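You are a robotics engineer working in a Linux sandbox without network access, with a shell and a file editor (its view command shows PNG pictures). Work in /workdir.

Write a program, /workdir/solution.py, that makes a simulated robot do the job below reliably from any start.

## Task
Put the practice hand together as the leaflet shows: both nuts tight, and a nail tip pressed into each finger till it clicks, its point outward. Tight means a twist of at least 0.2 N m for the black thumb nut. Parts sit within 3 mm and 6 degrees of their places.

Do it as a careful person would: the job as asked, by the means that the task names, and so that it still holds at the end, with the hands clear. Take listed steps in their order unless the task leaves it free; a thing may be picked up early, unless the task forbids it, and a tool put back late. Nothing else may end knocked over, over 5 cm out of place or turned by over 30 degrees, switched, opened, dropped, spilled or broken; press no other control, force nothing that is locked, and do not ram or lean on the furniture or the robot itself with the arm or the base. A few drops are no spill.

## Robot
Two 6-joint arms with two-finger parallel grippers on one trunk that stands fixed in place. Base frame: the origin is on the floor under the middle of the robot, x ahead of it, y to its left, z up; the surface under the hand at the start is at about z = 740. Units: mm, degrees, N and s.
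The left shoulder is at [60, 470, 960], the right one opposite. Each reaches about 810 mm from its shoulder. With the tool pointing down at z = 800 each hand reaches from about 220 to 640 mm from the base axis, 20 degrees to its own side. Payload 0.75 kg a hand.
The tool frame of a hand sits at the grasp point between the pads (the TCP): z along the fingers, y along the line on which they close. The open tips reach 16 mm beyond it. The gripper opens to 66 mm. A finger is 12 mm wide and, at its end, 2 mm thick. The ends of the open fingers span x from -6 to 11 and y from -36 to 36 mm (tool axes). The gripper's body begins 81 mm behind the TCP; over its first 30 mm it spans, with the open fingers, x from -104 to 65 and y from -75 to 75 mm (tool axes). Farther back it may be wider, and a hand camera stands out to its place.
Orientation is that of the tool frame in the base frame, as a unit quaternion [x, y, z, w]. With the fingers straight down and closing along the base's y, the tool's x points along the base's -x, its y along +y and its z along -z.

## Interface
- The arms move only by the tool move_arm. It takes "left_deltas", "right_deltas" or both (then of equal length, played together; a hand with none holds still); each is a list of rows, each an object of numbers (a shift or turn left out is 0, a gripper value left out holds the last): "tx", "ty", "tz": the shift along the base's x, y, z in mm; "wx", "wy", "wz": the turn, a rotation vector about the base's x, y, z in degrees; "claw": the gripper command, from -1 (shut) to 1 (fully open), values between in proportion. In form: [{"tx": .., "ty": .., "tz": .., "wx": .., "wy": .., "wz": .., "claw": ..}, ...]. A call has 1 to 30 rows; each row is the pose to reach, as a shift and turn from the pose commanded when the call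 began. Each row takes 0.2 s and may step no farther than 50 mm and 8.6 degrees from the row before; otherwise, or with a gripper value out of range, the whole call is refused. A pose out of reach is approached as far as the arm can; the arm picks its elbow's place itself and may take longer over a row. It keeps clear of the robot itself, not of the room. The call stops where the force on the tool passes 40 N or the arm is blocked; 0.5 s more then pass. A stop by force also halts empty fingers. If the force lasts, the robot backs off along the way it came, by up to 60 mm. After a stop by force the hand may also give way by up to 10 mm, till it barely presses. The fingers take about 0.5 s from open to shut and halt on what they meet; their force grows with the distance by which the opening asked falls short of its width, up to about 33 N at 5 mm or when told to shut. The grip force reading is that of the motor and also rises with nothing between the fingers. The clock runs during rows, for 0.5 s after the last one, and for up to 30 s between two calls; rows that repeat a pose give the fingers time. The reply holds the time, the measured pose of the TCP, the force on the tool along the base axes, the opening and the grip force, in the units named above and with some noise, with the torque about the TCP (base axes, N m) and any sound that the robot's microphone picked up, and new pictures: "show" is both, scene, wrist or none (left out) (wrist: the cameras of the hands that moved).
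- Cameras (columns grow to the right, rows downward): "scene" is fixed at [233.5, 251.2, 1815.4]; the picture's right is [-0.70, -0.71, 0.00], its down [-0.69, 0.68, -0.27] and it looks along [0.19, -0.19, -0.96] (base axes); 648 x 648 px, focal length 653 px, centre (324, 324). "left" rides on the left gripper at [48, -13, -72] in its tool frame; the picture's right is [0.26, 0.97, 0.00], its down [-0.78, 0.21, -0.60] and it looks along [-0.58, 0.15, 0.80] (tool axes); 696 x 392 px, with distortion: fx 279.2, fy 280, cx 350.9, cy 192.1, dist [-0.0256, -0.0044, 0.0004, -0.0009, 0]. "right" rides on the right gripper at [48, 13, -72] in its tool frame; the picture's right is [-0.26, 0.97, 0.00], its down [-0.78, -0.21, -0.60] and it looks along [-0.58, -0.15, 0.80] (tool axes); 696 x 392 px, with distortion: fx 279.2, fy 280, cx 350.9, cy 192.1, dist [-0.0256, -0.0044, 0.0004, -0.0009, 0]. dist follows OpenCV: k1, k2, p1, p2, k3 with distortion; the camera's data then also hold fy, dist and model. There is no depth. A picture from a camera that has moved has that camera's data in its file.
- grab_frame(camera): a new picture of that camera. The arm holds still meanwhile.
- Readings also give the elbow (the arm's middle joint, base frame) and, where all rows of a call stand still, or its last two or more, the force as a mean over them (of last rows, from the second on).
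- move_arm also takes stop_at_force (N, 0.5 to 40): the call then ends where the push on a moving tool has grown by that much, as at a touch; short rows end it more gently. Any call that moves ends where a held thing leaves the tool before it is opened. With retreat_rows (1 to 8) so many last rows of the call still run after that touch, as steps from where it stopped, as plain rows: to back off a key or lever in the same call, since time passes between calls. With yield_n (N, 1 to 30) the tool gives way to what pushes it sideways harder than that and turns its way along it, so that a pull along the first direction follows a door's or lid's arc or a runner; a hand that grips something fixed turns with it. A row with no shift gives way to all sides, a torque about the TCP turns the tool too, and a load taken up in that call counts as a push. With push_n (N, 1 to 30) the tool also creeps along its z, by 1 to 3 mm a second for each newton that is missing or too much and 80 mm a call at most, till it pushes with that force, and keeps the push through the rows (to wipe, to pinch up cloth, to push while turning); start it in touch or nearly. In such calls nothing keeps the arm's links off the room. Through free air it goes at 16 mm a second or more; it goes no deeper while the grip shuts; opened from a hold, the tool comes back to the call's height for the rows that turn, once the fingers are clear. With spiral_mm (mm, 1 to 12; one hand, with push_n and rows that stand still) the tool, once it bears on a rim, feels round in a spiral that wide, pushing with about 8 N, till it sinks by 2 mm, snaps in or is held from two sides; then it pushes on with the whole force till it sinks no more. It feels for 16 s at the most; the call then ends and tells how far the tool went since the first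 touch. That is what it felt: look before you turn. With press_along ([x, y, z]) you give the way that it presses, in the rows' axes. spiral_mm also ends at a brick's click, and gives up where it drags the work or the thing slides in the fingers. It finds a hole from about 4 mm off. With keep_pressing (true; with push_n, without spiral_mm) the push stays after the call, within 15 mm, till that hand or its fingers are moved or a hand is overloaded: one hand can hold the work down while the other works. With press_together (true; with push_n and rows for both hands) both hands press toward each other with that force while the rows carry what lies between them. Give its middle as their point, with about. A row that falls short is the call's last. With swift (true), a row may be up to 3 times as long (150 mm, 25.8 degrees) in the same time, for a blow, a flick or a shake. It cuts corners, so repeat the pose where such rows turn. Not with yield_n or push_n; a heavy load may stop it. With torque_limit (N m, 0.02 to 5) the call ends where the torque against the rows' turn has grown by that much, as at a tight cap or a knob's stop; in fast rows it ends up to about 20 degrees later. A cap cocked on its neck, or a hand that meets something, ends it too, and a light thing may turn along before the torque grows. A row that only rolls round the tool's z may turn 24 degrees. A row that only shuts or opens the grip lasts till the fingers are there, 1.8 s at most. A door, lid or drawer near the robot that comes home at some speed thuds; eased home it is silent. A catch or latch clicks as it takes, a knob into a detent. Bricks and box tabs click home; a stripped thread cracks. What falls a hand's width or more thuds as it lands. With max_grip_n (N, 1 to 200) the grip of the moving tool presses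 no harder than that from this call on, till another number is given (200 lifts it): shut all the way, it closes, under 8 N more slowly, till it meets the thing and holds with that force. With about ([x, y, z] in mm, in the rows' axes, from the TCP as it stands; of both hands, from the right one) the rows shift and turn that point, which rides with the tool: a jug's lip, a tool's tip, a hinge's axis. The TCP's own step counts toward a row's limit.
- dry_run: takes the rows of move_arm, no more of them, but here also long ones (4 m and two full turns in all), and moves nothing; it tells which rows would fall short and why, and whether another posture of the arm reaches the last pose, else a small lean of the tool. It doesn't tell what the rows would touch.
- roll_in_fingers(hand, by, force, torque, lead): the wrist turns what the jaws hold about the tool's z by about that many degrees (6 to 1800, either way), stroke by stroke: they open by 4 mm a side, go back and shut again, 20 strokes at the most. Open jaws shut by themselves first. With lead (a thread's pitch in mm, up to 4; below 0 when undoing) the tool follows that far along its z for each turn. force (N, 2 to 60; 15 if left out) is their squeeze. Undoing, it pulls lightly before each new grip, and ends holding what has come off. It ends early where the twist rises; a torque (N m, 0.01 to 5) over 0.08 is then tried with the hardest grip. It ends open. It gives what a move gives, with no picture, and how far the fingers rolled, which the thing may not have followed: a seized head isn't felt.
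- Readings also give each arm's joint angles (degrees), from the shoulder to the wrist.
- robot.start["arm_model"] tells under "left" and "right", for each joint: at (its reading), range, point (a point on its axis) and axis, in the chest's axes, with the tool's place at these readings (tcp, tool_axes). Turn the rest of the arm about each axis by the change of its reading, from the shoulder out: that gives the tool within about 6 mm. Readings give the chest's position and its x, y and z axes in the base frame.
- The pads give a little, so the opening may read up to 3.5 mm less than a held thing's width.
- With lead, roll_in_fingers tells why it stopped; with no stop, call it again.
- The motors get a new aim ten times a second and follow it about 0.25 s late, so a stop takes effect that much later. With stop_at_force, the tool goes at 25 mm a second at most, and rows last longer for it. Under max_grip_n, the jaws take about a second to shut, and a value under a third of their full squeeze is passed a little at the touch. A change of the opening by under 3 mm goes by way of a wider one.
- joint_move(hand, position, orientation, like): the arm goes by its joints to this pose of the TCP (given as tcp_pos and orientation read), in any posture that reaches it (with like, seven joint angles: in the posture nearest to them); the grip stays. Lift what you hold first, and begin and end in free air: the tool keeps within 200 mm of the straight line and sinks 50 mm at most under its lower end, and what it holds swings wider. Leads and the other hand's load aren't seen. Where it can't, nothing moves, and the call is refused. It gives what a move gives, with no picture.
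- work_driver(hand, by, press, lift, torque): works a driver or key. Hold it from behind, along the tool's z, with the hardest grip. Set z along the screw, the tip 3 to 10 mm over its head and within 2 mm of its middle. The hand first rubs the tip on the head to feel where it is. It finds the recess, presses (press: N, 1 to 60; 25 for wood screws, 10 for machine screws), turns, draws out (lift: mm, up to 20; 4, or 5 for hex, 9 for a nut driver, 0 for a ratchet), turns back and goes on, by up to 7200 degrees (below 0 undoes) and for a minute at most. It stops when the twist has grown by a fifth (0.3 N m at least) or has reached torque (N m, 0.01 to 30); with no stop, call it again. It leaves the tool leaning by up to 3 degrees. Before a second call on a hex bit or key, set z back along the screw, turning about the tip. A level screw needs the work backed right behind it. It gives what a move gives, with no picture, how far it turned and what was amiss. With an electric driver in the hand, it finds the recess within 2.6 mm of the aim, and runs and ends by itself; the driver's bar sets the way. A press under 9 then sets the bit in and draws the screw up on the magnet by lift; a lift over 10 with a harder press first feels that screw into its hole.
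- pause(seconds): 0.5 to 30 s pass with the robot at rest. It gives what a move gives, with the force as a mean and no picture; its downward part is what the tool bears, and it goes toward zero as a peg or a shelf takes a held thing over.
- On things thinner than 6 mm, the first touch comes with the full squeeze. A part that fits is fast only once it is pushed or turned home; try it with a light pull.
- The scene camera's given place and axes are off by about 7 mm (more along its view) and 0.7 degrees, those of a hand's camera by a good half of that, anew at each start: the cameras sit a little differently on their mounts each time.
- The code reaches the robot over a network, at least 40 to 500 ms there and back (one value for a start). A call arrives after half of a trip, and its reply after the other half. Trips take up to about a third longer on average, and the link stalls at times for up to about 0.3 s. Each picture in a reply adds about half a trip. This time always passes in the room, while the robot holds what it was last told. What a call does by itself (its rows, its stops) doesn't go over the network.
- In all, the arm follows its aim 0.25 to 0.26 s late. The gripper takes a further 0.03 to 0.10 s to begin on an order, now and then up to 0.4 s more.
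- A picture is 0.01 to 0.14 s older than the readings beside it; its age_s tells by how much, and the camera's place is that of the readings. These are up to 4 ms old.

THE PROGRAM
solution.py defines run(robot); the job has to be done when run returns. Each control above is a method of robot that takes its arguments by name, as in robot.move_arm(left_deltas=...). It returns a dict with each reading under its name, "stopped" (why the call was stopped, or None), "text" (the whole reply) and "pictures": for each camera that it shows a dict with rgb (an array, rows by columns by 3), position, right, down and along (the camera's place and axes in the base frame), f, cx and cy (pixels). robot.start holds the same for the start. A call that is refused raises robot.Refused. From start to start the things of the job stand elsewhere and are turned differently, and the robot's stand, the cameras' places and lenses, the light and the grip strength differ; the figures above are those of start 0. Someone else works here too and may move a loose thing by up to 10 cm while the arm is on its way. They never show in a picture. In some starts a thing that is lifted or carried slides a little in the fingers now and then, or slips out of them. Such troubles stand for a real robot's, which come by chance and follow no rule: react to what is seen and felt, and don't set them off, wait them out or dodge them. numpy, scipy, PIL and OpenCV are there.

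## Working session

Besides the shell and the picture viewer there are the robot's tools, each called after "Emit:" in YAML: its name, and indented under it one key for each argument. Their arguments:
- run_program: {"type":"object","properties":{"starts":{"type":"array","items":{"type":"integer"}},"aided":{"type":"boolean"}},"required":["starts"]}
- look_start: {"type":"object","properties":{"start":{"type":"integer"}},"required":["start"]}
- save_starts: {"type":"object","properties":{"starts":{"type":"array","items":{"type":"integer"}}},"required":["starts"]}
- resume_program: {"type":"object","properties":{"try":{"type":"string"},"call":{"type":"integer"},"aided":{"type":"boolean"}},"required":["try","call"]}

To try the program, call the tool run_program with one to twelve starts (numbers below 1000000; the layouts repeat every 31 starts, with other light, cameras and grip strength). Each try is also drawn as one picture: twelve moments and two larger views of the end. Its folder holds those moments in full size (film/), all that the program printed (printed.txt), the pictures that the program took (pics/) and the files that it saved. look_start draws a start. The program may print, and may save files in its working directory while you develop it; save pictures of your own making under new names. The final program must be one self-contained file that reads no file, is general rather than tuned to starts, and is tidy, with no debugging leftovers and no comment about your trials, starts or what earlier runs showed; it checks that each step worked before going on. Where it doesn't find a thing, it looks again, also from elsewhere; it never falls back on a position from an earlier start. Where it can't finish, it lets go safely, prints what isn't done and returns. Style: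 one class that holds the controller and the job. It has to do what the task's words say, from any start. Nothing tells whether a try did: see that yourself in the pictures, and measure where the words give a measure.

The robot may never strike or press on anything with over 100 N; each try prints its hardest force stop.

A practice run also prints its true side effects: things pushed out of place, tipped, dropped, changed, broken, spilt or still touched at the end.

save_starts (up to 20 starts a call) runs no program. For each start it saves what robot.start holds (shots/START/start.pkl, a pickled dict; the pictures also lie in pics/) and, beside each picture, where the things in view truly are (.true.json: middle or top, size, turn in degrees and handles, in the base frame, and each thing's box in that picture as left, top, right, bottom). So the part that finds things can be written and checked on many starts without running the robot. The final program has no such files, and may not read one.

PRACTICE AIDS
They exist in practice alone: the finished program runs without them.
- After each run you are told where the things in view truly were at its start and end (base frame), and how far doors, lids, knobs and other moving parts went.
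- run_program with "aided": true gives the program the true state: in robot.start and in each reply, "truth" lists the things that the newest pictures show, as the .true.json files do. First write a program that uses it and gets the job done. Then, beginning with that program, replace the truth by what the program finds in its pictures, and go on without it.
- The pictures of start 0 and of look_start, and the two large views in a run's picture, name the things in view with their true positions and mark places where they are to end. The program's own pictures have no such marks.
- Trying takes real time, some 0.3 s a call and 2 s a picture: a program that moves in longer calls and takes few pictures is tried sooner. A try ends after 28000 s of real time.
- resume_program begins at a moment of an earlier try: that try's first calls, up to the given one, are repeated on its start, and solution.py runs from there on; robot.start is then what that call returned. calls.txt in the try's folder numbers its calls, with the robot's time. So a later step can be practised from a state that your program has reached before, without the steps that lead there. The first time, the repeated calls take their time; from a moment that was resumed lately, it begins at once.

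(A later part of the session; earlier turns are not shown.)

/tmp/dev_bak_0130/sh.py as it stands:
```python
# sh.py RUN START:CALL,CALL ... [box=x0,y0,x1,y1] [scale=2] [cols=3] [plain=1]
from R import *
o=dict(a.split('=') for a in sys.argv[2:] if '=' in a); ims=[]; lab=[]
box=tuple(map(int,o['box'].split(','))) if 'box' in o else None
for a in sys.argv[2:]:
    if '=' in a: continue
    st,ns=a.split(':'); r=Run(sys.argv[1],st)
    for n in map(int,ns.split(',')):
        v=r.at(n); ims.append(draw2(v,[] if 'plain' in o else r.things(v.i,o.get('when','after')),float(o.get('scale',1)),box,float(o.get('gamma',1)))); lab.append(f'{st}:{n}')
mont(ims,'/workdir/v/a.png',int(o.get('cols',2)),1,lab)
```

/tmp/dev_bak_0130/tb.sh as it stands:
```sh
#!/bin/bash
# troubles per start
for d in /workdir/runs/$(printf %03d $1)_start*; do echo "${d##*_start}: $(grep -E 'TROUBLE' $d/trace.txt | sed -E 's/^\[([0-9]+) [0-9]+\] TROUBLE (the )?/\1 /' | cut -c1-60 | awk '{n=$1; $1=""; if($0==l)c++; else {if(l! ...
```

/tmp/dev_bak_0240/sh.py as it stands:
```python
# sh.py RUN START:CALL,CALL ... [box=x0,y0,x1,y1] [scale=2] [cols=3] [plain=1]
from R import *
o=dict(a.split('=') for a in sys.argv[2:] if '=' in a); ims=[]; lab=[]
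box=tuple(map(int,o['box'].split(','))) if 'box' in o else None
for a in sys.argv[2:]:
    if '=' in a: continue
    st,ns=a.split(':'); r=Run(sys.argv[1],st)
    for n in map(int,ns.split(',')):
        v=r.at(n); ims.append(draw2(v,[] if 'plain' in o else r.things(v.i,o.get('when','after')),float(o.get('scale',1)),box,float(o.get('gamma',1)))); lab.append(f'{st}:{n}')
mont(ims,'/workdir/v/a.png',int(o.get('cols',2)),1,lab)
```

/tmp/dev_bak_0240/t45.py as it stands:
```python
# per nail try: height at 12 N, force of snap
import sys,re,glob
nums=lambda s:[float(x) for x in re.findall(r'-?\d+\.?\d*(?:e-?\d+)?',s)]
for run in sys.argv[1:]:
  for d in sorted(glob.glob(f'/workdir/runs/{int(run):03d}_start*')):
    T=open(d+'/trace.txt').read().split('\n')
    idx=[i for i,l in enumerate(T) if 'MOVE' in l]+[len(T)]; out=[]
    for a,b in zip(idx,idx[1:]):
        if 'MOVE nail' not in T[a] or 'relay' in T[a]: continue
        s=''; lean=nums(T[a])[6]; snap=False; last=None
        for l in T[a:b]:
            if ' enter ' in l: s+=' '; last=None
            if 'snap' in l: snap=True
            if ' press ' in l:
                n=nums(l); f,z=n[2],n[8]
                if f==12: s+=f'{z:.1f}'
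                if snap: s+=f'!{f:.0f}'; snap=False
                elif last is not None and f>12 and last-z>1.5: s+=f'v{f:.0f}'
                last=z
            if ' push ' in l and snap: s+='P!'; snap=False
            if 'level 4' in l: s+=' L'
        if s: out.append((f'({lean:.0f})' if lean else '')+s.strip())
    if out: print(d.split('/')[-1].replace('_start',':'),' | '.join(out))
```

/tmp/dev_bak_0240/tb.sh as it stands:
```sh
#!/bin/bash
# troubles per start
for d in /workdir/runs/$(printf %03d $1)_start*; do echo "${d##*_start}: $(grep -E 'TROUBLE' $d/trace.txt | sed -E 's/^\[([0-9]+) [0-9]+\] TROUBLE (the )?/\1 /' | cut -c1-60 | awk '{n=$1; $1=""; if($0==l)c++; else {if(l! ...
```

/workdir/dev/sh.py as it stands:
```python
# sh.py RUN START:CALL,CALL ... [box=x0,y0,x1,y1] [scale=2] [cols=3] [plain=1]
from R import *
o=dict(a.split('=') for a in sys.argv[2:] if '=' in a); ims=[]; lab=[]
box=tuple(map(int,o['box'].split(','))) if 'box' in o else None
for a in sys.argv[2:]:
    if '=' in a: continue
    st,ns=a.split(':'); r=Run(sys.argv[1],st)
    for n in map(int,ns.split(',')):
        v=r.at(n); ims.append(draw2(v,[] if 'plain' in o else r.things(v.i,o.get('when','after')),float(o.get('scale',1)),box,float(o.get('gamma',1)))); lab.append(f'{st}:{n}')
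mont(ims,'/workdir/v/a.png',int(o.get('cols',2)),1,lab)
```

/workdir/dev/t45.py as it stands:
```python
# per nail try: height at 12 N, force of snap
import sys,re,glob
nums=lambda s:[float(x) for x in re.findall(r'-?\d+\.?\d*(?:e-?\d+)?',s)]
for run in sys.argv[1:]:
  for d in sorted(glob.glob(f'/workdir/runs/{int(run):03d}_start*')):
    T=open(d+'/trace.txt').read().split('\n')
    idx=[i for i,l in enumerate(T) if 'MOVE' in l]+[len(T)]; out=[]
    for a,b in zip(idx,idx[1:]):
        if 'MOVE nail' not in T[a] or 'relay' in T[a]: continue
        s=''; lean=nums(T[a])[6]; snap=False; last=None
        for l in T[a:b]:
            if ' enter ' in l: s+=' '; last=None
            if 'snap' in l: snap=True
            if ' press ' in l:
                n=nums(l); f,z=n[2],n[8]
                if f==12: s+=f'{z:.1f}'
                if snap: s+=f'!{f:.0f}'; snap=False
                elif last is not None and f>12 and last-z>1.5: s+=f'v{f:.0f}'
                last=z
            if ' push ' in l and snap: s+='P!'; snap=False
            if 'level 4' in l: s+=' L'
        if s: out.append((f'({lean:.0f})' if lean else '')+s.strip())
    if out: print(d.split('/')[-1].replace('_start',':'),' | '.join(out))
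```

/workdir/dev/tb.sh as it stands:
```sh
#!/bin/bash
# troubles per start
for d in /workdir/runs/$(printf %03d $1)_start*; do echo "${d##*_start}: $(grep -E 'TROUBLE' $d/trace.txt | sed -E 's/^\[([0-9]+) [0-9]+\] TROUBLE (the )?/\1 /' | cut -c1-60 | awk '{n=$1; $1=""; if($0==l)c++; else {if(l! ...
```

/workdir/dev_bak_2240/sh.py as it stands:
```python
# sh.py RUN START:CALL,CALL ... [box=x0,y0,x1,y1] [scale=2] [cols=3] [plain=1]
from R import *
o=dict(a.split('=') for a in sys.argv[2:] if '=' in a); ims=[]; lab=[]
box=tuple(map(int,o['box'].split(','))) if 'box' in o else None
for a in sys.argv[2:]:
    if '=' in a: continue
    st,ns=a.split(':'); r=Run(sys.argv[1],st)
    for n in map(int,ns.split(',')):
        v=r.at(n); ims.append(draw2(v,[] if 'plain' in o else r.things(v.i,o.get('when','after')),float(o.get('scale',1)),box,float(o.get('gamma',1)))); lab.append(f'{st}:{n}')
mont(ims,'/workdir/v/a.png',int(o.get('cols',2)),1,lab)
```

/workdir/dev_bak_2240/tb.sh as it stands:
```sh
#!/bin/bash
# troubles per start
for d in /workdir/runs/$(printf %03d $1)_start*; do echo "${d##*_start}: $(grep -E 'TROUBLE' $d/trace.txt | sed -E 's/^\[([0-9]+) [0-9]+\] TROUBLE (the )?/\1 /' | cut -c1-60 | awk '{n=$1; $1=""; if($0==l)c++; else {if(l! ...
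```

Emit:
run_program:
  starts: [219,220,221,223,224,226,228,231,233,235,236,237]
  aided: true

```text
start 219: the program ran to its end; ended at 1494 s after 766 calls; force stops 0; side effects: none; picture: runs/034_start219/film.png
truly, at the start (base frame, mm): hand rest middle [461.0, 25.0, 784.0], turned -90.0 degrees; round riser middle [457.0, -156.0, 755.0], turned 101.0 degrees; round riser middle [377.0, 230.0, 755.0], turned 44.0 degrees; finger bolster middle [395.0, 349.0, 760.0], turned -79.0 degrees; palm shell middle [548.0, 201.0, 755.0], turned -90.0 degrees; practice thumb middle [288.0, -73.0, 753.0], turned 132.0 degrees; medium practice finger middle [535.0, -389.0, 753.0], turned -131.0 degrees; long practice finger middle [436.0, -451.0, 749.0], turned -157.0 degrees; medium practice finger middle [503.0, -267.0, 755.0], turned 45.0 degrees; short practice finger middle [324.0, -368.0, 755.0], turned -179.0 degrees; domed hand shell middle [563.0, 386.0, 753.0], turned 34.0 degrees; black thumb nut middle [536.0, -97.0, 752.0], turned 139.0 degrees; black thumb nut middle [337.0, -243.0, 752.0], turned -166.0 degrees; red nail tip middle [408.0, -130.0, 757.0], turned -90.0 degrees; red nail tip middle [408.0, -180.0, 757.0], turned -90.0 degrees; red nail tip middle [408.0, -230.0, 757.0], turned -90.0 degrees
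truly, at the end (base frame, mm): hand rest middle [375.0, 53.0, 784.0], turned -17.0 degrees; finger bolster middle [362.0, -29.0, 772.0], turned 163.0 degrees; palm shell middle [398.0, 95.0, 785.0], turned -17.0 degrees; practice thumb middle [332.0, 86.0, 795.0], turned -66.0 degrees; medium practice finger middle [383.0, -1.0, 795.0], turned -13.0 degrees; long practice finger middle [355.0, 1.0, 795.0], turned -21.0 degrees; medium practice finger middle [330.0, 16.0, 795.0], turned -32.0 degrees; short practice finger middle [413.0, -1.0, 795.0], turned 1.0 degrees; domed hand shell middle [398.0, 94.0, 801.0], turned -17.0 degrees; black thumb nut middle [393.0, 76.0, 815.0], turned 130.0 degrees; black thumb nut middle [411.0, 139.0, 815.0], turned -21.0 degrees; red nail tip middle [414.0, -35.0, 796.0], turned -1.0 degrees; red nail tip middle [301.0, 72.0, 797.0], turned -68.0 degrees; red nail tip middle [309.0, -18.0, 796.0], turned -34.0 degrees; red nail tip middle [339.0, -42.0, 796.0], turned -22.0 degrees; red nail tip middle [374.0, -40.0, 796.0], turned -14.0 degrees
The practice hand is put together.
wall 1854 cpu 71

start 220: the program ran to its end; ended at 1399 s after 849 calls; force stops 0; side effects: none; picture: runs/034_start220/film.png
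truly, at the start (base frame, mm): hand rest middle [471.0, 40.0, 784.0], turned -90.0 degrees; round riser middle [297.0, 370.0, 749.0], turned 129.0 degrees; round riser middle [310.0, 244.0, 753.0], turned 142.0 degrees; finger bolster middle [409.0, 417.0, 760.0], turned -84.0 degrees; palm shell middle [526.0, 221.0, 755.0], turned -90.0 degrees; practice thumb middle [313.0, -102.0, 754.0], turned -65.0 degrees; medium practice finger middle [596.0, -99.0, 755.0], turned 73.0 degrees; long practice finger middle [606.0, -349.0, 755.0], turned 177.0 degrees; medium practice finger middle [323.0, -358.0, 755.0], turned -39.0 degrees; short practice finger middle [564.0, -218.0, 755.0], turned -146.0 degrees; domed hand shell middle [522.0, 408.0, 753.0], turned -165.0 degrees; black thumb nut middle [402.0, -447.0, 746.0], turned -58.0 degrees; black thumb nut middle [319.0, -38.0, 752.0], turned -131.0 degrees; red nail tip middle [419.0, -115.0, 757.0], turned -90.0 degrees; red nail tip middle [419.0, -165.0, 757.0], turned -90.0 degrees; red nail tip middle [420.0, -215.0, 757.0], turned -90.0 degrees
truly, at the end (base frame, mm): hand rest middle [385.0, 66.0, 784.0], turned -11.0 degrees; finger bolster middle [379.0, -15.0, 772.0], turned 169.0 degrees; palm shell middle [404.0, 110.0, 785.0], turned -12.0 degrees; practice thumb middle [340.0, 94.0, 795.0], turned -59.0 degrees; medium practice finger middle [399.0, 13.0, 795.0], turned -6.0 degrees; long practice finger middle [370.0, 13.0, 795.0], turned -15.0 degrees; medium practice finger middle [344.0, 26.0, 795.0], turned -26.0 degrees; short practice finger middle [427.0, 15.0, 795.0], turned 6.0 degrees; domed hand shell middle [403.0, 111.0, 801.0], turned -11.0 degrees; black thumb nut middle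 [400.0, 91.0, 815.0], turned 150.0 degrees; black thumb nut middle [413.0, 156.0, 815.0], turned -158.0 degrees; red nail tip middle [430.0, -18.0, 796.0], turned 5.0 degrees; red nail tip middle [358.0, -31.0, 797.0], turned -16.0 degrees; red nail tip middle [326.0, -9.0, 796.0], turned -28.0 degrees; red nail tip middle [394.0, -26.0, 796.0], turned -7.0 degrees; red nail tip middle [310.0, 77.0, 796.0], turned -60.0 degrees
The practice hand is put together.
wall 1823 cpu 75

start 221: the program ran to its end; ended at 1521 s after 868 calls; force stops 0; side effects: none; picture: runs/034_start221/film.png
truly, at the start (base frame, mm): hand rest middle [477.0, 42.0, 784.0], turned -93.0 degrees; round riser middle [444.0, 218.0, 755.0], turned -102.0 degrees; round riser middle [270.0, 116.0, 749.0], turned -67.0 degrees; finger bolster middle [370.0, 362.0, 760.0], turned -125.0 degrees; palm shell middle [542.0, 219.0, 755.0], turned -93.0 degrees; practice thumb middle [324.0, -151.0, 755.0], turned -2.0 degrees; medium practice finger middle [552.0, -113.0, 755.0], turned -71.0 degrees; long practice finger middle [454.0, -361.0, 753.0], turned 98.0 degrees; medium practice finger middle [339.0, -249.0, 755.0], turned 50.0 degrees; short practice finger middle [322.0, -379.0, 749.0], turned -104.0 degrees; domed hand shell middle [489.0, 404.0, 753.0], turned 178.0 degrees; black thumb nut middle [593.0, -327.0, 752.0], turned 57.0 degrees; black thumb nut middle [490.0, -269.0, 752.0], turned 4.0 degrees; red nail tip middle [418.0, -111.0, 757.0], turned -93.0 degrees; red nail tip middle [415.0, -160.0, 757.0], turned -93.0 degrees; red nail tip middle [413.0, -210.0, 757.0], turned -93.0 degrees
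truly, at the end (base frame, mm): hand rest middle [405.0, 66.0, 784.0], turned -12.0 degrees; finger bolster middle [398.0, -17.0, 772.0], turned -12.0 degrees; palm shell middle [424.0, 110.0, 785.0], turned -13.0 degrees; practice thumb middle [360.0, 96.0, 795.0], turned -62.0 degrees; medium practice finger middle [417.0, 12.0, 795.0], turned -7.0 degrees; long practice finger middle [388.0, 13.0, 795.0], turned -17.0 degrees; medium practice finger middle [363.0, 26.0, 795.0], turned -26.0 degrees; short practice finger middle [445.0, 14.0, 795.0], turned 5.0 degrees; domed hand shell middle [425.0, 108.0, 801.0], turned -12.0 degrees; black thumb nut middle [421.0, 90.0, 815.0], turned -61.0 degrees; black thumb nut middle [435.0, 154.0, 815.0], turned 36.0 degrees; red nail tip middle [448.0, -20.0, 796.0], turned 4.0 degrees; red nail tip middle [346.0, -9.0, 796.0], turned -26.0 degrees; red nail tip middle [375.0, -31.0, 796.0], turned -16.0 degrees; red nail tip middle [412.0, -27.0, 796.0], turned -7.0 degrees; red nail tip middle [330.0, 80.0, 797.0], turned -62.0 degrees
The practice hand is put together.
wall 1878 cpu 80

start 223: the program ran to its end; ended at 2352 s after 1399 calls; force stops 0; side effects: none; picture: runs/034_start223/film.png
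truly, at the start (base frame, mm): hand rest middle [461.0, 25.0, 784.0], turned -90.0 degrees; round riser middle [340.0, 155.0, 755.0], turned 60.0 degrees; round riser middle [319.0, 211.0, 755.0], turned -169.0 degrees; finger bolster middle [335.0, 403.0, 760.0], turned -50.0 degrees; palm shell middle [517.0, 205.0, 755.0], turned -90.0 degrees; practice thumb middle [587.0, -241.0, 755.0], turned 3.0 degrees; medium practice finger middle [522.0, -130.0, 755.0], turned -90.0 degrees; long practice finger middle [469.0, -439.0, 749.0], turned -144.0 degrees; medium practice finger middle [450.0, -93.0, 755.0], turned 95.0 degrees; short practice finger middle [279.0, -238.0, 749.0], turned 154.0 degrees; domed hand shell middle [511.0, 420.0, 752.0], turned -111.0 degrees; black thumb nut middle [345.0, -353.0, 752.0], turned -42.0 degrees; black thumb nut middle [342.0, -122.0, 752.0], turned 129.0 degrees; red nail tip middle [408.0, -130.0, 757.0], turned -90.0 degrees; red nail tip middle [408.0, -180.0, 757.0], turned -90.0 degrees; red nail tip middle [408.0, -230.0, 757.0], turned -90.0 degrees
truly, at the end (base frame, mm): hand rest middle [428.0, 15.0, 784.0], turned -7.0 degrees; finger bolster middle [428.0, -66.0, 772.0], turned 173.0 degrees; palm shell middle [443.0, 60.0, 785.0], turned -8.0 degrees; practice thumb middle [380.0, 41.0, 795.0], turned -58.0 degrees; medium practice finger middle [389.0, -28.0, 795.0], turned -22.0 degrees; long practice finger middle [415.0, -39.0, 795.0], turned -13.0 degrees; medium practice finger middle [442.0, -37.0, 795.0], turned -6.0 degrees; short practice finger middle [472.0, -34.0, 795.0], turned 8.0 degrees; domed hand shell middle [444.0, 60.0, 801.0], turned -7.0 degrees; black thumb nut middle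 [449.0, 107.0, 821.0], turned 162.0 degrees; black thumb nut middle [484.0, -132.0, 752.0], turned 129.0 degrees; red nail tip middle [408.0, -130.0, 757.0], turned -90.0 degrees; red nail tip middle [408.0, -180.0, 757.0], turned -90.0 degrees; red nail tip middle [408.0, -230.0, 757.0], turned -90.0 degrees; red nail tip middle [408.0, -280.0, 757.0], turned -90.0 degrees; red nail tip middle [408.0, -330.0, 757.0], turned -90.0 degrees
Not done: tighten the rear nut, and the 12 steps after it.
wall 2463 cpu 154

start 224: the program ran to its end; ended at 1283 s after 771 calls; force stops 0; side effects: none; picture: runs/034_start224/film.png
truly, at the start (base frame, mm): hand rest middle [424.0, 37.0, 784.0], turned 83.0 degrees; round riser middle [370.0, 244.0, 755.0], turned 20.0 degrees; round riser middle [430.0, 304.0, 755.0], turned 171.0 degrees; finger bolster middle [344.0, 377.0, 760.0], turned -10.0 degrees; palm shell middle [566.0, 214.0, 755.0], turned 84.0 degrees; practice thumb middle [419.0, -467.0, 749.0], turned 128.0 degrees; medium practice finger middle [576.0, -444.0, 749.0], turned 148.0 degrees; long practice finger middle [324.0, -244.0, 755.0], turned -121.0 degrees; medium practice finger middle [334.0, -326.0, 755.0], turned -116.0 degrees; short practice finger middle [593.0, -128.0, 755.0], turned -156.0 degrees; domed hand shell middle [561.0, 384.0, 753.0], turned -98.0 degrees; black thumb nut middle [571.0, -282.0, 752.0], turned -151.0 degrees; black thumb nut middle [644.0, -214.0, 746.0], turned -45.0 degrees; red nail tip middle [408.0, -130.0, 757.0], turned -90.0 degrees; red nail tip middle [408.0, -180.0, 757.0], turned -90.0 degrees; red nail tip middle [408.0, -230.0, 757.0], turned -90.0 degrees
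truly, at the end (base frame, mm): hand rest middle [366.0, 23.0, 784.0], turned 5.0 degrees; finger bolster middle [382.0, -57.0, 772.0], turned -176.0 degrees; palm shell middle [372.0, 70.0, 785.0], turned 3.0 degrees; practice thumb middle [315.0, 38.0, 795.0], turned -44.0 degrees; medium practice finger middle [393.0, -25.0, 795.0], turned 10.0 degrees; long practice finger middle [365.0, -33.0, 795.0], turned 0.0 degrees; medium practice finger middle [337.0, -28.0, 795.0], turned -9.0 degrees; short practice finger middle [420.0, -15.0, 795.0], turned 23.0 degrees; domed hand shell middle [372.0, 70.0, 801.0], turned 5.0 degrees; black thumb nut middle [369.0, 117.0, 815.0], turned 177.0 degrees; black thumb nut middle [374.0, 51.0, 815.0], turned -98.0 degrees; red nail tip middle [434.0, -46.0, 796.0], turned 23.0 degrees; red nail tip middle [401.0, -64.0, 796.0], turned 11.0 degrees; red nail tip middle [365.0, -78.0, 797.0], turned 0.0 degrees; red nail tip middle [331.0, -67.0, 796.0], turned -9.0 degrees; red nail tip middle [291.0, 14.0, 796.0], turned -46.0 degrees
The practice hand is put together.
wall 1685 cpu 70

start 226: the program ran to its end; ended at 1250 s after 753 calls; force stops 0; side effects: none; picture: runs/034_start226/film.png
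truly, at the start (base frame, mm): hand rest middle [461.0, 25.0, 784.0], turned -90.0 degrees; round riser middle [296.0, 178.0, 752.0], turned -112.0 degrees; round riser middle [284.0, 31.0, 749.0], turned 111.0 degrees; finger bolster middle [404.0, 393.0, 760.0], turned 119.0 degrees; palm shell middle [562.0, 192.0, 755.0], turned -72.0 degrees; practice thumb middle [562.0, -115.0, 755.0], turned -108.0 degrees; medium practice finger middle [331.0, -148.0, 755.0], turned 114.0 degrees; long practice finger middle [455.0, -413.0, 749.0], turned -84.0 degrees; medium practice finger middle [321.0, -364.0, 755.0], turned 42.0 degrees; short practice finger middle [616.0, -243.0, 749.0], turned -179.0 degrees; domed hand shell middle [568.0, 397.0, 753.0], turned -62.0 degrees; black thumb nut middle [530.0, -170.0, 752.0], turned 27.0 degrees; black thumb nut middle [341.0, -208.0, 752.0], turned 69.0 degrees; red nail tip middle [408.0, -130.0, 757.0], turned -90.0 degrees; red nail tip middle [408.0, -180.0, 757.0], turned -90.0 degrees; red nail tip middle [408.0, -230.0, 757.0], turned -90.0 degrees
truly, at the end (base frame, mm): hand rest middle [413.0, 31.0, 784.0], turned -10.0 degrees; finger bolster middle [408.0, -51.0, 772.0], turned -10.0 degrees; palm shell middle [430.0, 74.0, 785.0], turned -11.0 degrees; practice thumb middle [367.0, 57.0, 795.0], turned -58.0 degrees; medium practice finger middle [428.0, -23.0, 795.0], turned -3.0 degrees; long practice finger middle [398.0, -24.0, 795.0], turned -13.0 degrees; medium practice finger middle [373.0, -12.0, 795.0], turned -22.0 degrees; short practice finger middle [457.0, -20.0, 795.0], turned 10.0 degrees; domed hand shell middle [431.0, 74.0, 801.0], turned -10.0 degrees; black thumb nut middle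 [427.0, 56.0, 815.0], turned -70.0 degrees; black thumb nut middle [438.0, 121.0, 815.0], turned -126.0 degrees; red nail tip middle [425.0, -63.0, 796.0], turned -4.0 degrees; red nail tip middle [388.0, -68.0, 796.0], turned -14.0 degrees; red nail tip middle [463.0, -53.0, 796.0], turned 11.0 degrees; red nail tip middle [358.0, -49.0, 796.0], turned -22.0 degrees; red nail tip middle [338.0, 39.0, 796.0], turned -58.0 degrees
The practice hand is put together.
wall 1637 cpu 68

start 228: the program ran to its end; ended at 1538 s after 809 calls; force stops 0; side effects: none; picture: runs/034_start228/film.png
truly, at the start (base frame, mm): hand rest middle [461.0, 25.0, 784.0], turned -90.0 degrees; round riser middle [285.0, 201.0, 749.0], turned 105.0 degrees; round riser middle [527.0, 484.0, 749.0], turned -147.0 degrees; finger bolster middle [364.0, 382.0, 760.0], turned -36.0 degrees; palm shell middle [554.0, 204.0, 755.0], turned 67.0 degrees; practice thumb middle [600.0, -155.0, 755.0], turned -64.0 degrees; medium practice finger middle [328.0, -128.0, 755.0], turned 88.0 degrees; long practice finger middle [617.0, -346.0, 753.0], turned -158.0 degrees; medium practice finger middle [484.0, -162.0, 755.0], turned 54.0 degrees; short practice finger middle [455.0, -90.0, 755.0], turned 92.0 degrees; domed hand shell middle [517.0, 340.0, 753.0], turned -90.0 degrees; black thumb nut middle [332.0, 149.0, 752.0], turned 21.0 degrees; black thumb nut middle [333.0, -339.0, 752.0], turned -95.0 degrees; red nail tip middle [408.0, -130.0, 757.0], turned -90.0 degrees; red nail tip middle [408.0, -180.0, 757.0], turned -90.0 degrees; red nail tip middle [408.0, -230.0, 757.0], turned -90.0 degrees
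truly, at the end (base frame, mm): hand rest middle [409.0, 54.0, 784.0], turned -5.0 degrees; finger bolster middle [412.0, -29.0, 772.0], turned 175.0 degrees; palm shell middle [423.0, 100.0, 785.0], turned -4.0 degrees; practice thumb middle [361.0, 78.0, 795.0], turned -56.0 degrees; medium practice finger middle [430.0, 3.0, 795.0], turned 0.0 degrees; long practice finger middle [400.0, -1.0, 795.0], turned -11.0 degrees; medium practice finger middle [374.0, 9.0, 795.0], turned -20.0 degrees; short practice finger middle [458.0, 8.0, 795.0], turned 12.0 degrees; domed hand shell middle [423.0, 100.0, 801.0], turned -6.0 degrees; black thumb nut middle [428.0, 146.0, 815.0], turned -70.0 degrees; black thumb nut middle [421.0, 80.0, 815.0], turned 5.0 degrees; red nail tip middle [465.0, -25.0, 796.0], turned 12.0 degrees; red nail tip middle [360.0, -28.0, 796.0], turned -21.0 degrees; red nail tip middle [333.0, 58.0, 797.0], turned -56.0 degrees; red nail tip middle [430.0, -37.0, 796.0], turned -1.0 degrees; red nail tip middle [391.0, -46.0, 796.0], turned -11.0 degrees
The practice hand is put together.
wall 1918 cpu 75

start 231: the program ran to its end; ended at 1396 s after 833 calls; force stops 0; side effects: none; picture: runs/034_start231/film.png
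truly, at the start (base frame, mm): hand rest middle [461.0, -25.0, 784.0], turned -90.0 degrees; round riser middle [506.0, 228.0, 755.0], turned 179.0 degrees; round riser middle [396.0, 367.0, 753.0], turned -117.0 degrees; finger bolster middle [296.0, 237.0, 759.0], turned 78.0 degrees; palm shell middle [517.0, 155.0, 755.0], turned -90.0 degrees; practice thumb middle [524.0, -498.0, 749.0], turned -73.0 degrees; medium practice finger middle [603.0, -403.0, 755.0], turned -76.0 degrees; long practice finger middle [285.0, -194.0, 749.0], turned -9.0 degrees; medium practice finger middle [591.0, -316.0, 755.0], turned -134.0 degrees; short practice finger middle [491.0, -325.0, 755.0], turned 59.0 degrees; domed hand shell middle [538.0, 372.0, 752.0], turned 57.0 degrees; black thumb nut middle [298.0, 82.0, 747.0], turned -43.0 degrees; black thumb nut middle [369.0, -469.0, 746.0], turned -10.0 degrees; red nail tip middle [408.0, -180.0, 757.0], turned -90.0 degrees; red nail tip middle [408.0, -230.0, 757.0], turned -90.0 degrees; red nail tip middle [408.0, -280.0, 757.0], turned -90.0 degrees
truly, at the end (base frame, mm): hand rest middle [404.0, 13.0, 784.0], turned -13.0 degrees; finger bolster middle [395.0, -68.0, 772.0], turned -13.0 degrees; palm shell middle [424.0, 56.0, 785.0], turned -12.0 degrees; practice thumb middle [360.0, 42.0, 795.0], turned -63.0 degrees; medium practice finger middle [362.0, -27.0, 795.0], turned -29.0 degrees; long practice finger middle [388.0, -41.0, 795.0], turned -18.0 degrees; medium practice finger middle [417.0, -41.0, 795.0], turned -9.0 degrees; short practice finger middle [446.0, -40.0, 795.0], turned 3.0 degrees; domed hand shell middle [424.0, 57.0, 801.0], turned -13.0 degrees; black thumb nut middle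 [435.0, 102.0, 815.0], turned -109.0 degrees; black thumb nut middle [420.0, 37.0, 815.0], turned 39.0 degrees; red nail tip middle [447.0, -73.0, 796.0], turned 4.0 degrees; red nail tip middle [343.0, -62.0, 796.0], turned -29.0 degrees; red nail tip middle [330.0, 26.0, 796.0], turned -64.0 degrees; red nail tip middle [374.0, -84.0, 796.0], turned -17.0 degrees; red nail tip middle [411.0, -80.0, 796.0], turned -9.0 degrees
The practice hand is put together.
wall 1757 cpu 74

start 233: the program ran to its end; ended at 1560 s after 866 calls; force stops 0; side effects: none; picture: runs/034_start233/film.png
truly, at the start (base frame, mm): hand rest middle [380.0, -30.0, 784.0], turned 87.0 degrees; round riser middle [624.0, 48.0, 749.0], turned -66.0 degrees; round riser middle [304.0, 184.0, 754.0], turned 91.0 degrees; finger bolster middle [329.0, 333.0, 760.0], turned -5.0 degrees; palm shell middle [534.0, 154.0, 755.0], turned 83.0 degrees; practice thumb middle [621.0, -180.0, 749.0], turned 1.0 degrees; medium practice finger middle [493.0, -218.0, 755.0], turned 76.0 degrees; long practice finger middle [489.0, -512.0, 749.0], turned -163.0 degrees; medium practice finger middle [521.0, -309.0, 755.0], turned 100.0 degrees; short practice finger middle [324.0, -393.0, 755.0], turned -170.0 degrees; domed hand shell middle [517.0, 290.0, 753.0], turned -90.0 degrees; black thumb nut middle [283.0, -314.0, 746.0], turned -41.0 degrees; black thumb nut middle [349.0, -175.0, 752.0], turned 87.0 degrees; red nail tip middle [408.0, -180.0, 757.0], turned -90.0 degrees; red nail tip middle [408.0, -230.0, 757.0], turned -90.0 degrees; red nail tip middle [408.0, -280.0, 757.0], turned -90.0 degrees
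truly, at the end (base frame, mm): hand rest middle [371.0, 4.0, 784.0], turned 9.0 degrees; finger bolster middle [394.0, -75.0, 772.0], turned 10.0 degrees; palm shell middle [373.0, 51.0, 785.0], turned 9.0 degrees; practice thumb middle [318.0, 14.0, 795.0], turned -40.0 degrees; medium practice finger middle [347.0, -50.0, 795.0], turned -4.0 degrees; long practice finger middle [374.0, -52.0, 795.0], turned 4.0 degrees; medium practice finger middle [402.0, -42.0, 795.0], turned 15.0 degrees; short practice finger middle [428.0, -30.0, 795.0], turned 25.0 degrees; domed hand shell middle [373.0, 51.0, 801.0], turned 10.0 degrees; black thumb nut middle [376.0, 32.0, 815.0], turned -6.0 degrees; black thumb nut middle [366.0, 97.0, 815.0], turned -57.0 degrees; red nail tip middle [442.0, -60.0, 797.0], turned 25.0 degrees; red nail tip middle [377.0, -97.0, 796.0], turned 3.0 degrees; red nail tip middle [344.0, -89.0, 796.0], turned -5.0 degrees; red nail tip middle [296.0, -12.0, 796.0], turned -42.0 degrees; red nail tip middle [413.0, -80.0, 796.0], turned 16.0 degrees
The practice hand is put together.
wall 1844 cpu 93

start 235: the program ran to its end; ended at 2813 s after 1139 calls; force stops 0; side effects: none; picture: runs/034_start235/film.png
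truly, at the start (base frame, mm): hand rest middle [511.0, -25.0, 784.0], turned -90.0 degrees; round riser middle [337.0, -19.0, 749.0], turned 57.0 degrees; round riser middle [376.0, -173.0, 755.0], turned 162.0 degrees; finger bolster middle [395.0, 325.0, 760.0], turned -150.0 degrees; palm shell middle [567.0, 155.0, 755.0], turned -90.0 degrees; practice thumb middle [533.0, -329.0, 755.0], turned 83.0 degrees; medium practice finger middle [406.0, -480.0, 749.0], turned 63.0 degrees; long practice finger middle [670.0, -329.0, 749.0], turned 4.0 degrees; medium practice finger middle [531.0, -486.0, 749.0], turned 131.0 degrees; short practice finger middle [553.0, -162.0, 755.0], turned -124.0 degrees; domed hand shell middle [659.0, 293.0, 753.0], turned -108.0 degrees; black thumb nut middle [370.0, -376.0, 752.0], turned -142.0 degrees; black thumb nut middle [317.0, -97.0, 746.0], turned 64.0 degrees; red nail tip middle [458.0, -180.0, 757.0], turned -90.0 degrees; red nail tip middle [458.0, -230.0, 757.0], turned -90.0 degrees; red nail tip middle [458.0, -280.0, 757.0], turned -90.0 degrees
truly, at the end (base frame, mm): hand rest middle [420.0, 47.0, 784.0], turned -18.0 degrees; round riser middle [457.0, 132.0, 767.0], turned 66.0 degrees; finger bolster middle [405.0, -34.0, 772.0], turned -18.0 degrees; palm shell middle [426.0, 113.0, 800.0], turned 15.0 degrees; practice thumb middle [533.0, -329.0, 755.0], turned 83.0 degrees; medium practice finger middle [406.0, -480.0, 749.0], turned 63.0 degrees; long practice finger middle [670.0, -329.0, 749.0], turned 4.0 degrees; medium practice finger middle [531.0, -486.0, 749.0], turned 131.0 degrees; short practice finger middle [553.0, -163.0, 755.0], turned -124.0 degrees; domed hand shell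 middle [659.0, 293.0, 753.0], turned -108.0 degrees; black thumb nut middle [370.0, -376.0, 752.0], turned -142.0 degrees; black thumb nut middle [317.0, -97.0, 746.0], turned 64.0 degrees; red nail tip middle [458.0, -180.0, 757.0], turned -90.0 degrees; red nail tip middle [458.0, -230.0, 757.0], turned -90.0 degrees; red nail tip middle [458.0, -280.0, 757.0], turned -90.0 degrees; red nail tip middle [458.0, -330.0, 757.0], turned -90.0 degrees
Not done: fit the palm shell, and the 20 steps after it.
wall 2381 cpu 320

start 236: the program ran to its end; ended at 1894 s after 966 calls; force stops 0; side effects: none; picture: runs/034_start236/film.png
truly, at the start (base frame, mm): hand rest middle [561.0, 25.0, 784.0], turned -90.0 degrees; round riser middle [395.0, 235.0, 752.0], turned -25.0 degrees; round riser middle [395.0, 164.0, 752.0], turned 16.0 degrees; finger bolster middle [464.0, 338.0, 760.0], turned -136.0 degrees; palm shell middle [617.0, 205.0, 755.0], turned -90.0 degrees; practice thumb middle [713.0, -274.0, 754.0], turned 94.0 degrees; medium practice finger middle [412.0, -383.0, 749.0], turned -117.0 degrees; long practice finger middle [603.0, -253.0, 755.0], turned -148.0 degrees; medium practice finger middle [521.0, -466.0, 749.0], turned 118.0 degrees; short practice finger middle [445.0, -201.0, 755.0], turned 163.0 degrees; domed hand shell middle [646.0, 435.0, 751.0], turned 23.0 degrees; black thumb nut middle [394.0, -176.0, 746.0], turned 163.0 degrees; black thumb nut middle [418.0, -111.0, 752.0], turned -94.0 degrees; red nail tip middle [508.0, -130.0, 757.0], turned -90.0 degrees; red nail tip middle [508.0, -180.0, 757.0], turned -90.0 degrees; red nail tip middle [508.0, -230.0, 757.0], turned -90.0 degrees
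truly, at the end (base frame, mm): hand rest middle [463.0, 60.0, 784.0], turned -17.0 degrees; round riser middle [480.0, 83.0, 767.0], turned 113.0 degrees; round riser middle [499.0, 146.0, 767.0], turned -38.0 degrees; finger bolster middle [448.0, -21.0, 772.0], turned -17.0 degrees; palm shell middle [485.0, 101.0, 785.0], turned -17.0 degrees; practice thumb middle [421.0, 92.0, 795.0], turned -65.0 degrees; medium practice finger middle [418.0, 22.0, 795.0], turned -30.0 degrees; long practice finger middle [443.0, 8.0, 795.0], turned -21.0 degrees; medium practice finger middle [472.0, 5.0, 795.0], turned -11.0 degrees; short practice finger middle [500.0, 5.0, 795.0], turned 1.0 degrees; domed hand shell middle [485.0, 101.0, 801.0], turned -17.0 degrees; black thumb nut middle [480.0, 83.0, 815.0], turned 61.0 degrees; black thumb nut middle [499.0, 146.0, 815.0], turned -59.0 degrees; red nail tip middle [398.0, -12.0, 797.0], turned -31.0 degrees; red nail tip middle [501.0, -29.0, 797.0], turned 2.0 degrees; red nail tip middle [390.0, 78.0, 798.0], turned -64.0 degrees
The practice hand is put together.
wall 2185 cpu 82

start 237: the program ran to its end; ended at 1648 s after 881 calls; force stops 0; side effects: none; picture: runs/034_start237/film.png
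truly, at the start (base frame, mm): hand rest middle [461.0, 25.0, 784.0], turned -90.0 degrees; round riser middle [291.0, 97.0, 749.0], turned 28.0 degrees; round riser middle [270.0, 171.0, 749.0], turned 15.0 degrees; finger bolster middle [315.0, 360.0, 760.0], turned -99.0 degrees; palm shell middle [517.0, 205.0, 755.0], turned -90.0 degrees; practice thumb middle [622.0, -268.0, 749.0], turned -176.0 degrees; medium practice finger middle [475.0, -443.0, 749.0], turned -58.0 degrees; long practice finger middle [556.0, -124.0, 755.0], turned 99.0 degrees; medium practice finger middle [615.0, -362.0, 754.0], turned -126.0 degrees; short practice finger middle [334.0, -282.0, 755.0], turned 70.0 degrees; domed hand shell middle [480.0, 381.0, 753.0], turned 129.0 degrees; black thumb nut middle [334.0, -385.0, 746.0], turned 58.0 degrees; black thumb nut middle [321.0, -112.0, 752.0], turned -17.0 degrees; red nail tip middle [408.0, -130.0, 757.0], turned -90.0 degrees; red nail tip middle [408.0, -180.0, 757.0], turned -90.0 degrees; red nail tip middle [408.0, -230.0, 757.0], turned -90.0 degrees
truly, at the end (base frame, mm): hand rest middle [387.0, 34.0, 784.0], turned -9.0 degrees; finger bolster middle [385.0, -49.0, 772.0], turned 170.0 degrees; palm shell middle [404.0, 78.0, 785.0], turned -10.0 degrees; practice thumb middle [341.0, 60.0, 795.0], turned -57.0 degrees; medium practice finger middle [347.0, -9.0, 795.0], turned -23.0 degrees; long practice finger middle [373.0, -20.0, 795.0], turned -13.0 degrees; medium practice finger middle [402.0, -19.0, 795.0], turned -3.0 degrees; short practice finger middle [430.0, -16.0, 795.0], turned 7.0 degrees; domed hand shell middle [404.0, 77.0, 801.0], turned -9.0 degrees; black thumb nut middle [401.0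, 59.0, 815.0], turned 106.0 degrees; black thumb nut middle [411.0, 124.0, 815.0], turned -31.0 degrees; red nail tip middle [434.0, -49.0, 796.0], turned 8.0 degrees; red nail tip middle [331.0, -45.0, 796.0], turned -24.0 degrees; red nail tip middle [362.0, -65.0, 796.0], turned -14.0 degrees; red nail tip middle [312.0, 42.0, 796.0], turned -58.0 degrees; red nail tip middle [400.0, -59.0, 796.0], turned -3.0 degrees
The practice hand is put together.
wall 1981 cpu 79
```

```bash
cd /workdir/dev; bash tb.sh 34; python3 t45.py 34; for d in /workdir/runs/034_*; do echo ${d##*start} $(grep -E "NOTE (askew| swung)|NOTE +swung" $d/trace.txt | sed -E 's/.*NOTE +//; s/askew (.).* /\1/; s/swung ([-0-9.]+) .*/>\1/'); done
```

```text
219: 
220: 
221: 704 nail is not properly in the jaws x3
223: 116 rest is not where it was x4; 390 thumb is out of reach; 409 thumb is not properly in the jaws; 436 rest is not where it was x2; 882 domed shell does not go on x3; 1206 nut is not where it was x7; 1308 rest is not where it was x14
224: 395 nut is not where it was
226: 
228: 266 palm is not where it was
231: 662 nail is not properly in the jaws
233: 248 palm slipped out of the jaws; 294 thumb slipped out of the jaws x2; 736 nail is not properly in the jaws
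235: 287 palm slipped out of the jaws; 355 no palm is to be found x12
236: 349 index finger has shifted in the jaws; 350 an arm fell short of its pose; 615 stopped in row 6 (left hand): the held thing left the to
237: 351 ring finger has shifted in the jaws x2; 499 jaws did not get round the nut
034:219 (16)0.6!12 | 3.0!16 | 3.2!16 | 2.8!16 | 1.9!16
034:220 (16)2.9!16 | 1.4!16 | 2.7v16!20 | 5.2 0.1!12 | (16)3.6 0.2!16
034:221 (16)-0.3!16 | 1.7!24 | 0.2!12 | 2.7!16 | (16)2.9!16
034:224 3.0!16 | 3.2!20 | 2.6!16 | 2.9!16 | -0.4!12
034:226 (16)-0.4!12 | 3.0!16 | 3.1!16 | 2.6!16 | (16)2.9!16
034:228 (16)2.8!16 | 0.1!12 | 3.0!16 | (16)3.2!16 | (28)1.4!16
034:231 1.6!16 | 2.2!16 | 3.5!16 | 3.8 1.9!16 | 2.5!16
034:233 1.3!16 | 1.0!16 | 1.1!16 | 1.3!16 | -0.8!12
034:236 (28)!7 | (16)2.2!16 | 0.5!12 | (16)3.5!20 | (28)0.9P!
034:237 2.9!16 | 1.8!16 | 2.5!16 | 2.7!16 | 2.4!16
219 t2.4 >0.5 t-0.1 i2.4 >0.3 i0.3 m1.0 r-1.0 l1.6 >2.0 l1.9
220 t2.4 >1.3 t1.0 i2.2 >-0.7 i-0.8 m2.7 >0.0 m0.6 r-0.2 l0.2
221 t-0.1 i0.9 m-0.2 r-0.1 l-0.3
223
224 t0.8 i-0.2 m-3.9 >-0.5 m-0.2 r-6.4 >-0.8 r-0.6 l-3.9 >-0.1 l0.2
226 t0.2 i1.0 m-0.5 r-6.1 >-0.4 r-0.1 l-2.1 >0.7 l1.4
228 t-0.9 i0.6 m-0.9 r0.5 l0.6
231 t2.5 >0.9 t1.4 i2.8 >0.6 i0.6 m1.0 r0.9 l2.1 >1.5 l1.6
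233 t0.2 i1.0 m-1.0 r-2.9 >0.2 r0.8 l0.1
235
236 t0.1 i0.5 m-5.6 >-0.3 m0.1 r-3.1 >0.3 r0.4 l0.9
237 t1.0 i-4.4 >-0.5 i-0.3 m-0.8 r-3.8 >-0.3 r-0.2 l-1.5
```

```bash
cd /workdir/dev; grep -E "calibrated|found rest|track rest|TROUBLE|MOVE|dragged" /workdir/runs/034_start223/trace.txt | sed -E 's/^\[([0-9]+) [0-9]+\] */\1 /; s/^([0-9]+ track rest [0-9.]+ [0-9]+).*/\1/; s/^([0-9]+ MOVE [^[]*).*/\1/' | cut -c1-70 | paste -sd'|' | cut -c1-5000; python3 sh.py 34 223:116,436,1308,1206 cols=2
```

```text
32 calibrated left 0.98 [0.3 -0.15 -0.09 -4.3 0.5 -2.04 0.01 0.04 -0.0|57 calibrated right 0.99 [-0.38 -0.41 -0.56 2.52 0.12 1.48 0.01 -0. -0|57 found rest 0.78 [434.5 39.3 746.1 179.7 0.1]|57 MOVE ~palm 0.4 left |76 MOVE ~riser 0.0 left |93 MOVE rest 2.2 left |95 track rest 0.96 170|111 dragged 0.98 [-4.07 -6.9 1.85]|111 MOVE rest 1.1 right |116 track rest 0.4 149|116 TROUBLE the rest is not where it was|126 found rest 0.95 [409.1 105. 746.1 -147.9 0.2]|126 MOVE rest 1.3 right |130 track rest 0.35 154|130 TROUBLE the rest is not where it was|140 found rest 0.96 [409. 105.2 746. -147.9 0.1]|140 MOVE rest 1.2 right |143 track rest 0.6 186|143 MOVE ~medium finger 0.2 right |160 MOVE rest 0.8 right |162 track rest 0.75 192|175 dragged 0.75 [8.5 -1.43 -2.76]|175 MOVE rest 1.2 left |179 track rest 0.08 144|179 TROUBLE the rest is not where it was|187 found rest 0.96 [454.3 87.5 745.6 -132.6 0.]|187 MOVE rest 0.2 left |189 track rest 0.99 211|202 dragged 0.99 [1.62 -2.02 -2.27]|202 MOVE rest 0.6 left |204 track rest 0.97 149|218 dragged 0.99 [-1.72 10.76 0.39]|218 MOVE rest 0.4 left |220 track rest 0.97 201|234 dragged 0.98 [5.66 -7.01 -0.57]|234 MOVE rear riser 0.0 left |245 track rest 0.99 103|262 track rest 0.98 108|262 MOVE front riser 0.2 left |272 track rest 0.96 161|289 track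 rest 0.93 155|289 MOVE bolster 2.3 left |299 track rest 0.96 27|301 track rest 1.0 27|303 track rest 0.91 29|319 track rest 0.98 111|319 MOVE palm shell 0.3 left |330 track rest 1.0 27|332 track rest 0.97 40|334 track rest 0.96 105|338 track rest 1.0 26|352 track rest 0.96 158|352 MOVE thumb 1.7 right |375 TROUBLE the rest is not where it was|390 found rest 0.88 [397.3 13.3 746. -97.2 0.]|390 TROUBLE the thumb is out of reach|399 MOVE thumb 0.7 left |409 TROUBLE the thumb is not properly in the jaws|411 MOVE thumb 0.7 left |413 MOVE thumb 3.6 left |436 TROUBLE the rest is not where it was|450 found rest 0.79 [402.6 29.5 746.3 -97.4 0.1]|450 MOVE thumb 0.5 left |475 track rest 0.94 108|475 MOVE index finger 0.9 right |497 TROUBLE the rest is not where it was|511 found rest 0.81 [402.1 9.5 746.1 -97.4 0.2]|511 MOVE index finger 1.3 right |536 track rest 0.95 122|536 MOVE middle finger 0.8 right |562 track rest 0.97 84|562 MOVE ring finger 1.6 right |586 track rest 0.96 68|586 MOVE little finger 1.9 right |610 track rest 0.92 100|610 MOVE domed shell 0.5 left |621 track rest 1.0 50|623 track rest 0.47 76|625 track rest 0.2 97|627 track rest 0.38 78|631 track rest 0.94 34|633 track rest 1.0 52|645 track rest 1.0 48|647 track rest 0.48 76|649 track rest 0.22 93|651 track rest 0.36 73|655 track rest 0.93 34|657 track rest 1.0 49|668 track rest 1.0 48|670 track rest 0.53 76|672 track rest 0.22 94|674 track rest 0.34 73|678 track rest 0.96 33|680 track rest 1.0 50|690 track rest 1.0 45|692 track rest 0.51 81|694 track rest 0.24 89|696 track rest 0.35 70|700 track rest 0.93 35|702 track rest 1.0 47|712 track rest 1.0 46|714 track rest 0.51 88|716 track rest 0.25 88|718 track rest 0.33 73|722 track rest 0.94 35|724 track rest 1.0 45|736 track rest 1.0 46|738 track rest 0.53 91|740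 track rest 0.27 90|742 track rest 0.36 60|746 track rest 0.9 30|748 track rest 1.0 42|760 track rest 1.0 42|762 track rest 0.54 97|764 track rest 0.22 113|766 track rest 0.37 66|770 track rest 0.93 30|772 track rest 1.0 45|784 track rest 0.98 45|786 track rest 0.28 87|788 track rest 0.38 62|792 track rest 0.9 39|794 track rest 1.0 43|805 track rest 1.0 42|807 track rest 0.2 111|809 track rest 0.41 54|813 track rest 0.92 38|815 track rest 0.98 43|825 track rest 1.0 41|827 track rest 0.28 90|829 track rest 0.41 52|833 track rest 0.93 29|835 track rest 1.0 43|847 track rest 1.0 41|849 track rest 0.26 108|851 track rest 0.42 51|855 track rest 0.92 39|857 track rest 0.95 43|865 track rest 0.95 40|867 track rest 0.26 99|869 track rest 0.49 47|873 track rest 0.9 40|875 track rest 0.8 45|882 TROUBLE the domed shell does not go on|891 MOVE domed shell 0.7 left |901 track rest 0.9 67|913 track rest 0.84 70|922 track rest 0.86 68|934 track rest 0.86 71|943 track rest 0.83 71|954 track rest 0.84 70|964 track rest 0.85 70|974 track rest 0.87 70|983 track rest 0.87 70|993 track rest 0.88 70|1005 track rest 0.84 70|1015 track rest 0.86 69|1024 TROUBLE the domed shell does not go on|1038 MOVE domed shell 1.2 left |1048 track rest 0.83 75|1060 track rest 0.83 75|1069 track rest 0.81 76|1078 track rest 0.84 75|1087 track rest 0.81 76|1096 track rest 0.82 75|1105 track rest 0.83 75|1116 track rest 0.85 73|1125 track rest 0.82 73|1134 track rest 0.83 75|1145 track rest 0.84 74|1154 track rest 0.81 75|1164 TROUBLE the domed shell does not go on|1172 MOVE domed shell 1.6 left |1182 track rest 0.76 70|1184 track rest 0.61 68|1186 track rest 0.37 77|1188 track rest 0.95 34|1190 track rest 0.87 65|1204 track rest 0.94 97|1204 MOVE rear nut 1.9 left |1206 TROUBLE the nut is not where it was|1216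 MOVE rear nut 2.4 left |1219 TROUBLE the nut is not where it was|1228 MOVE rear nut 3.0 left |1232 
```

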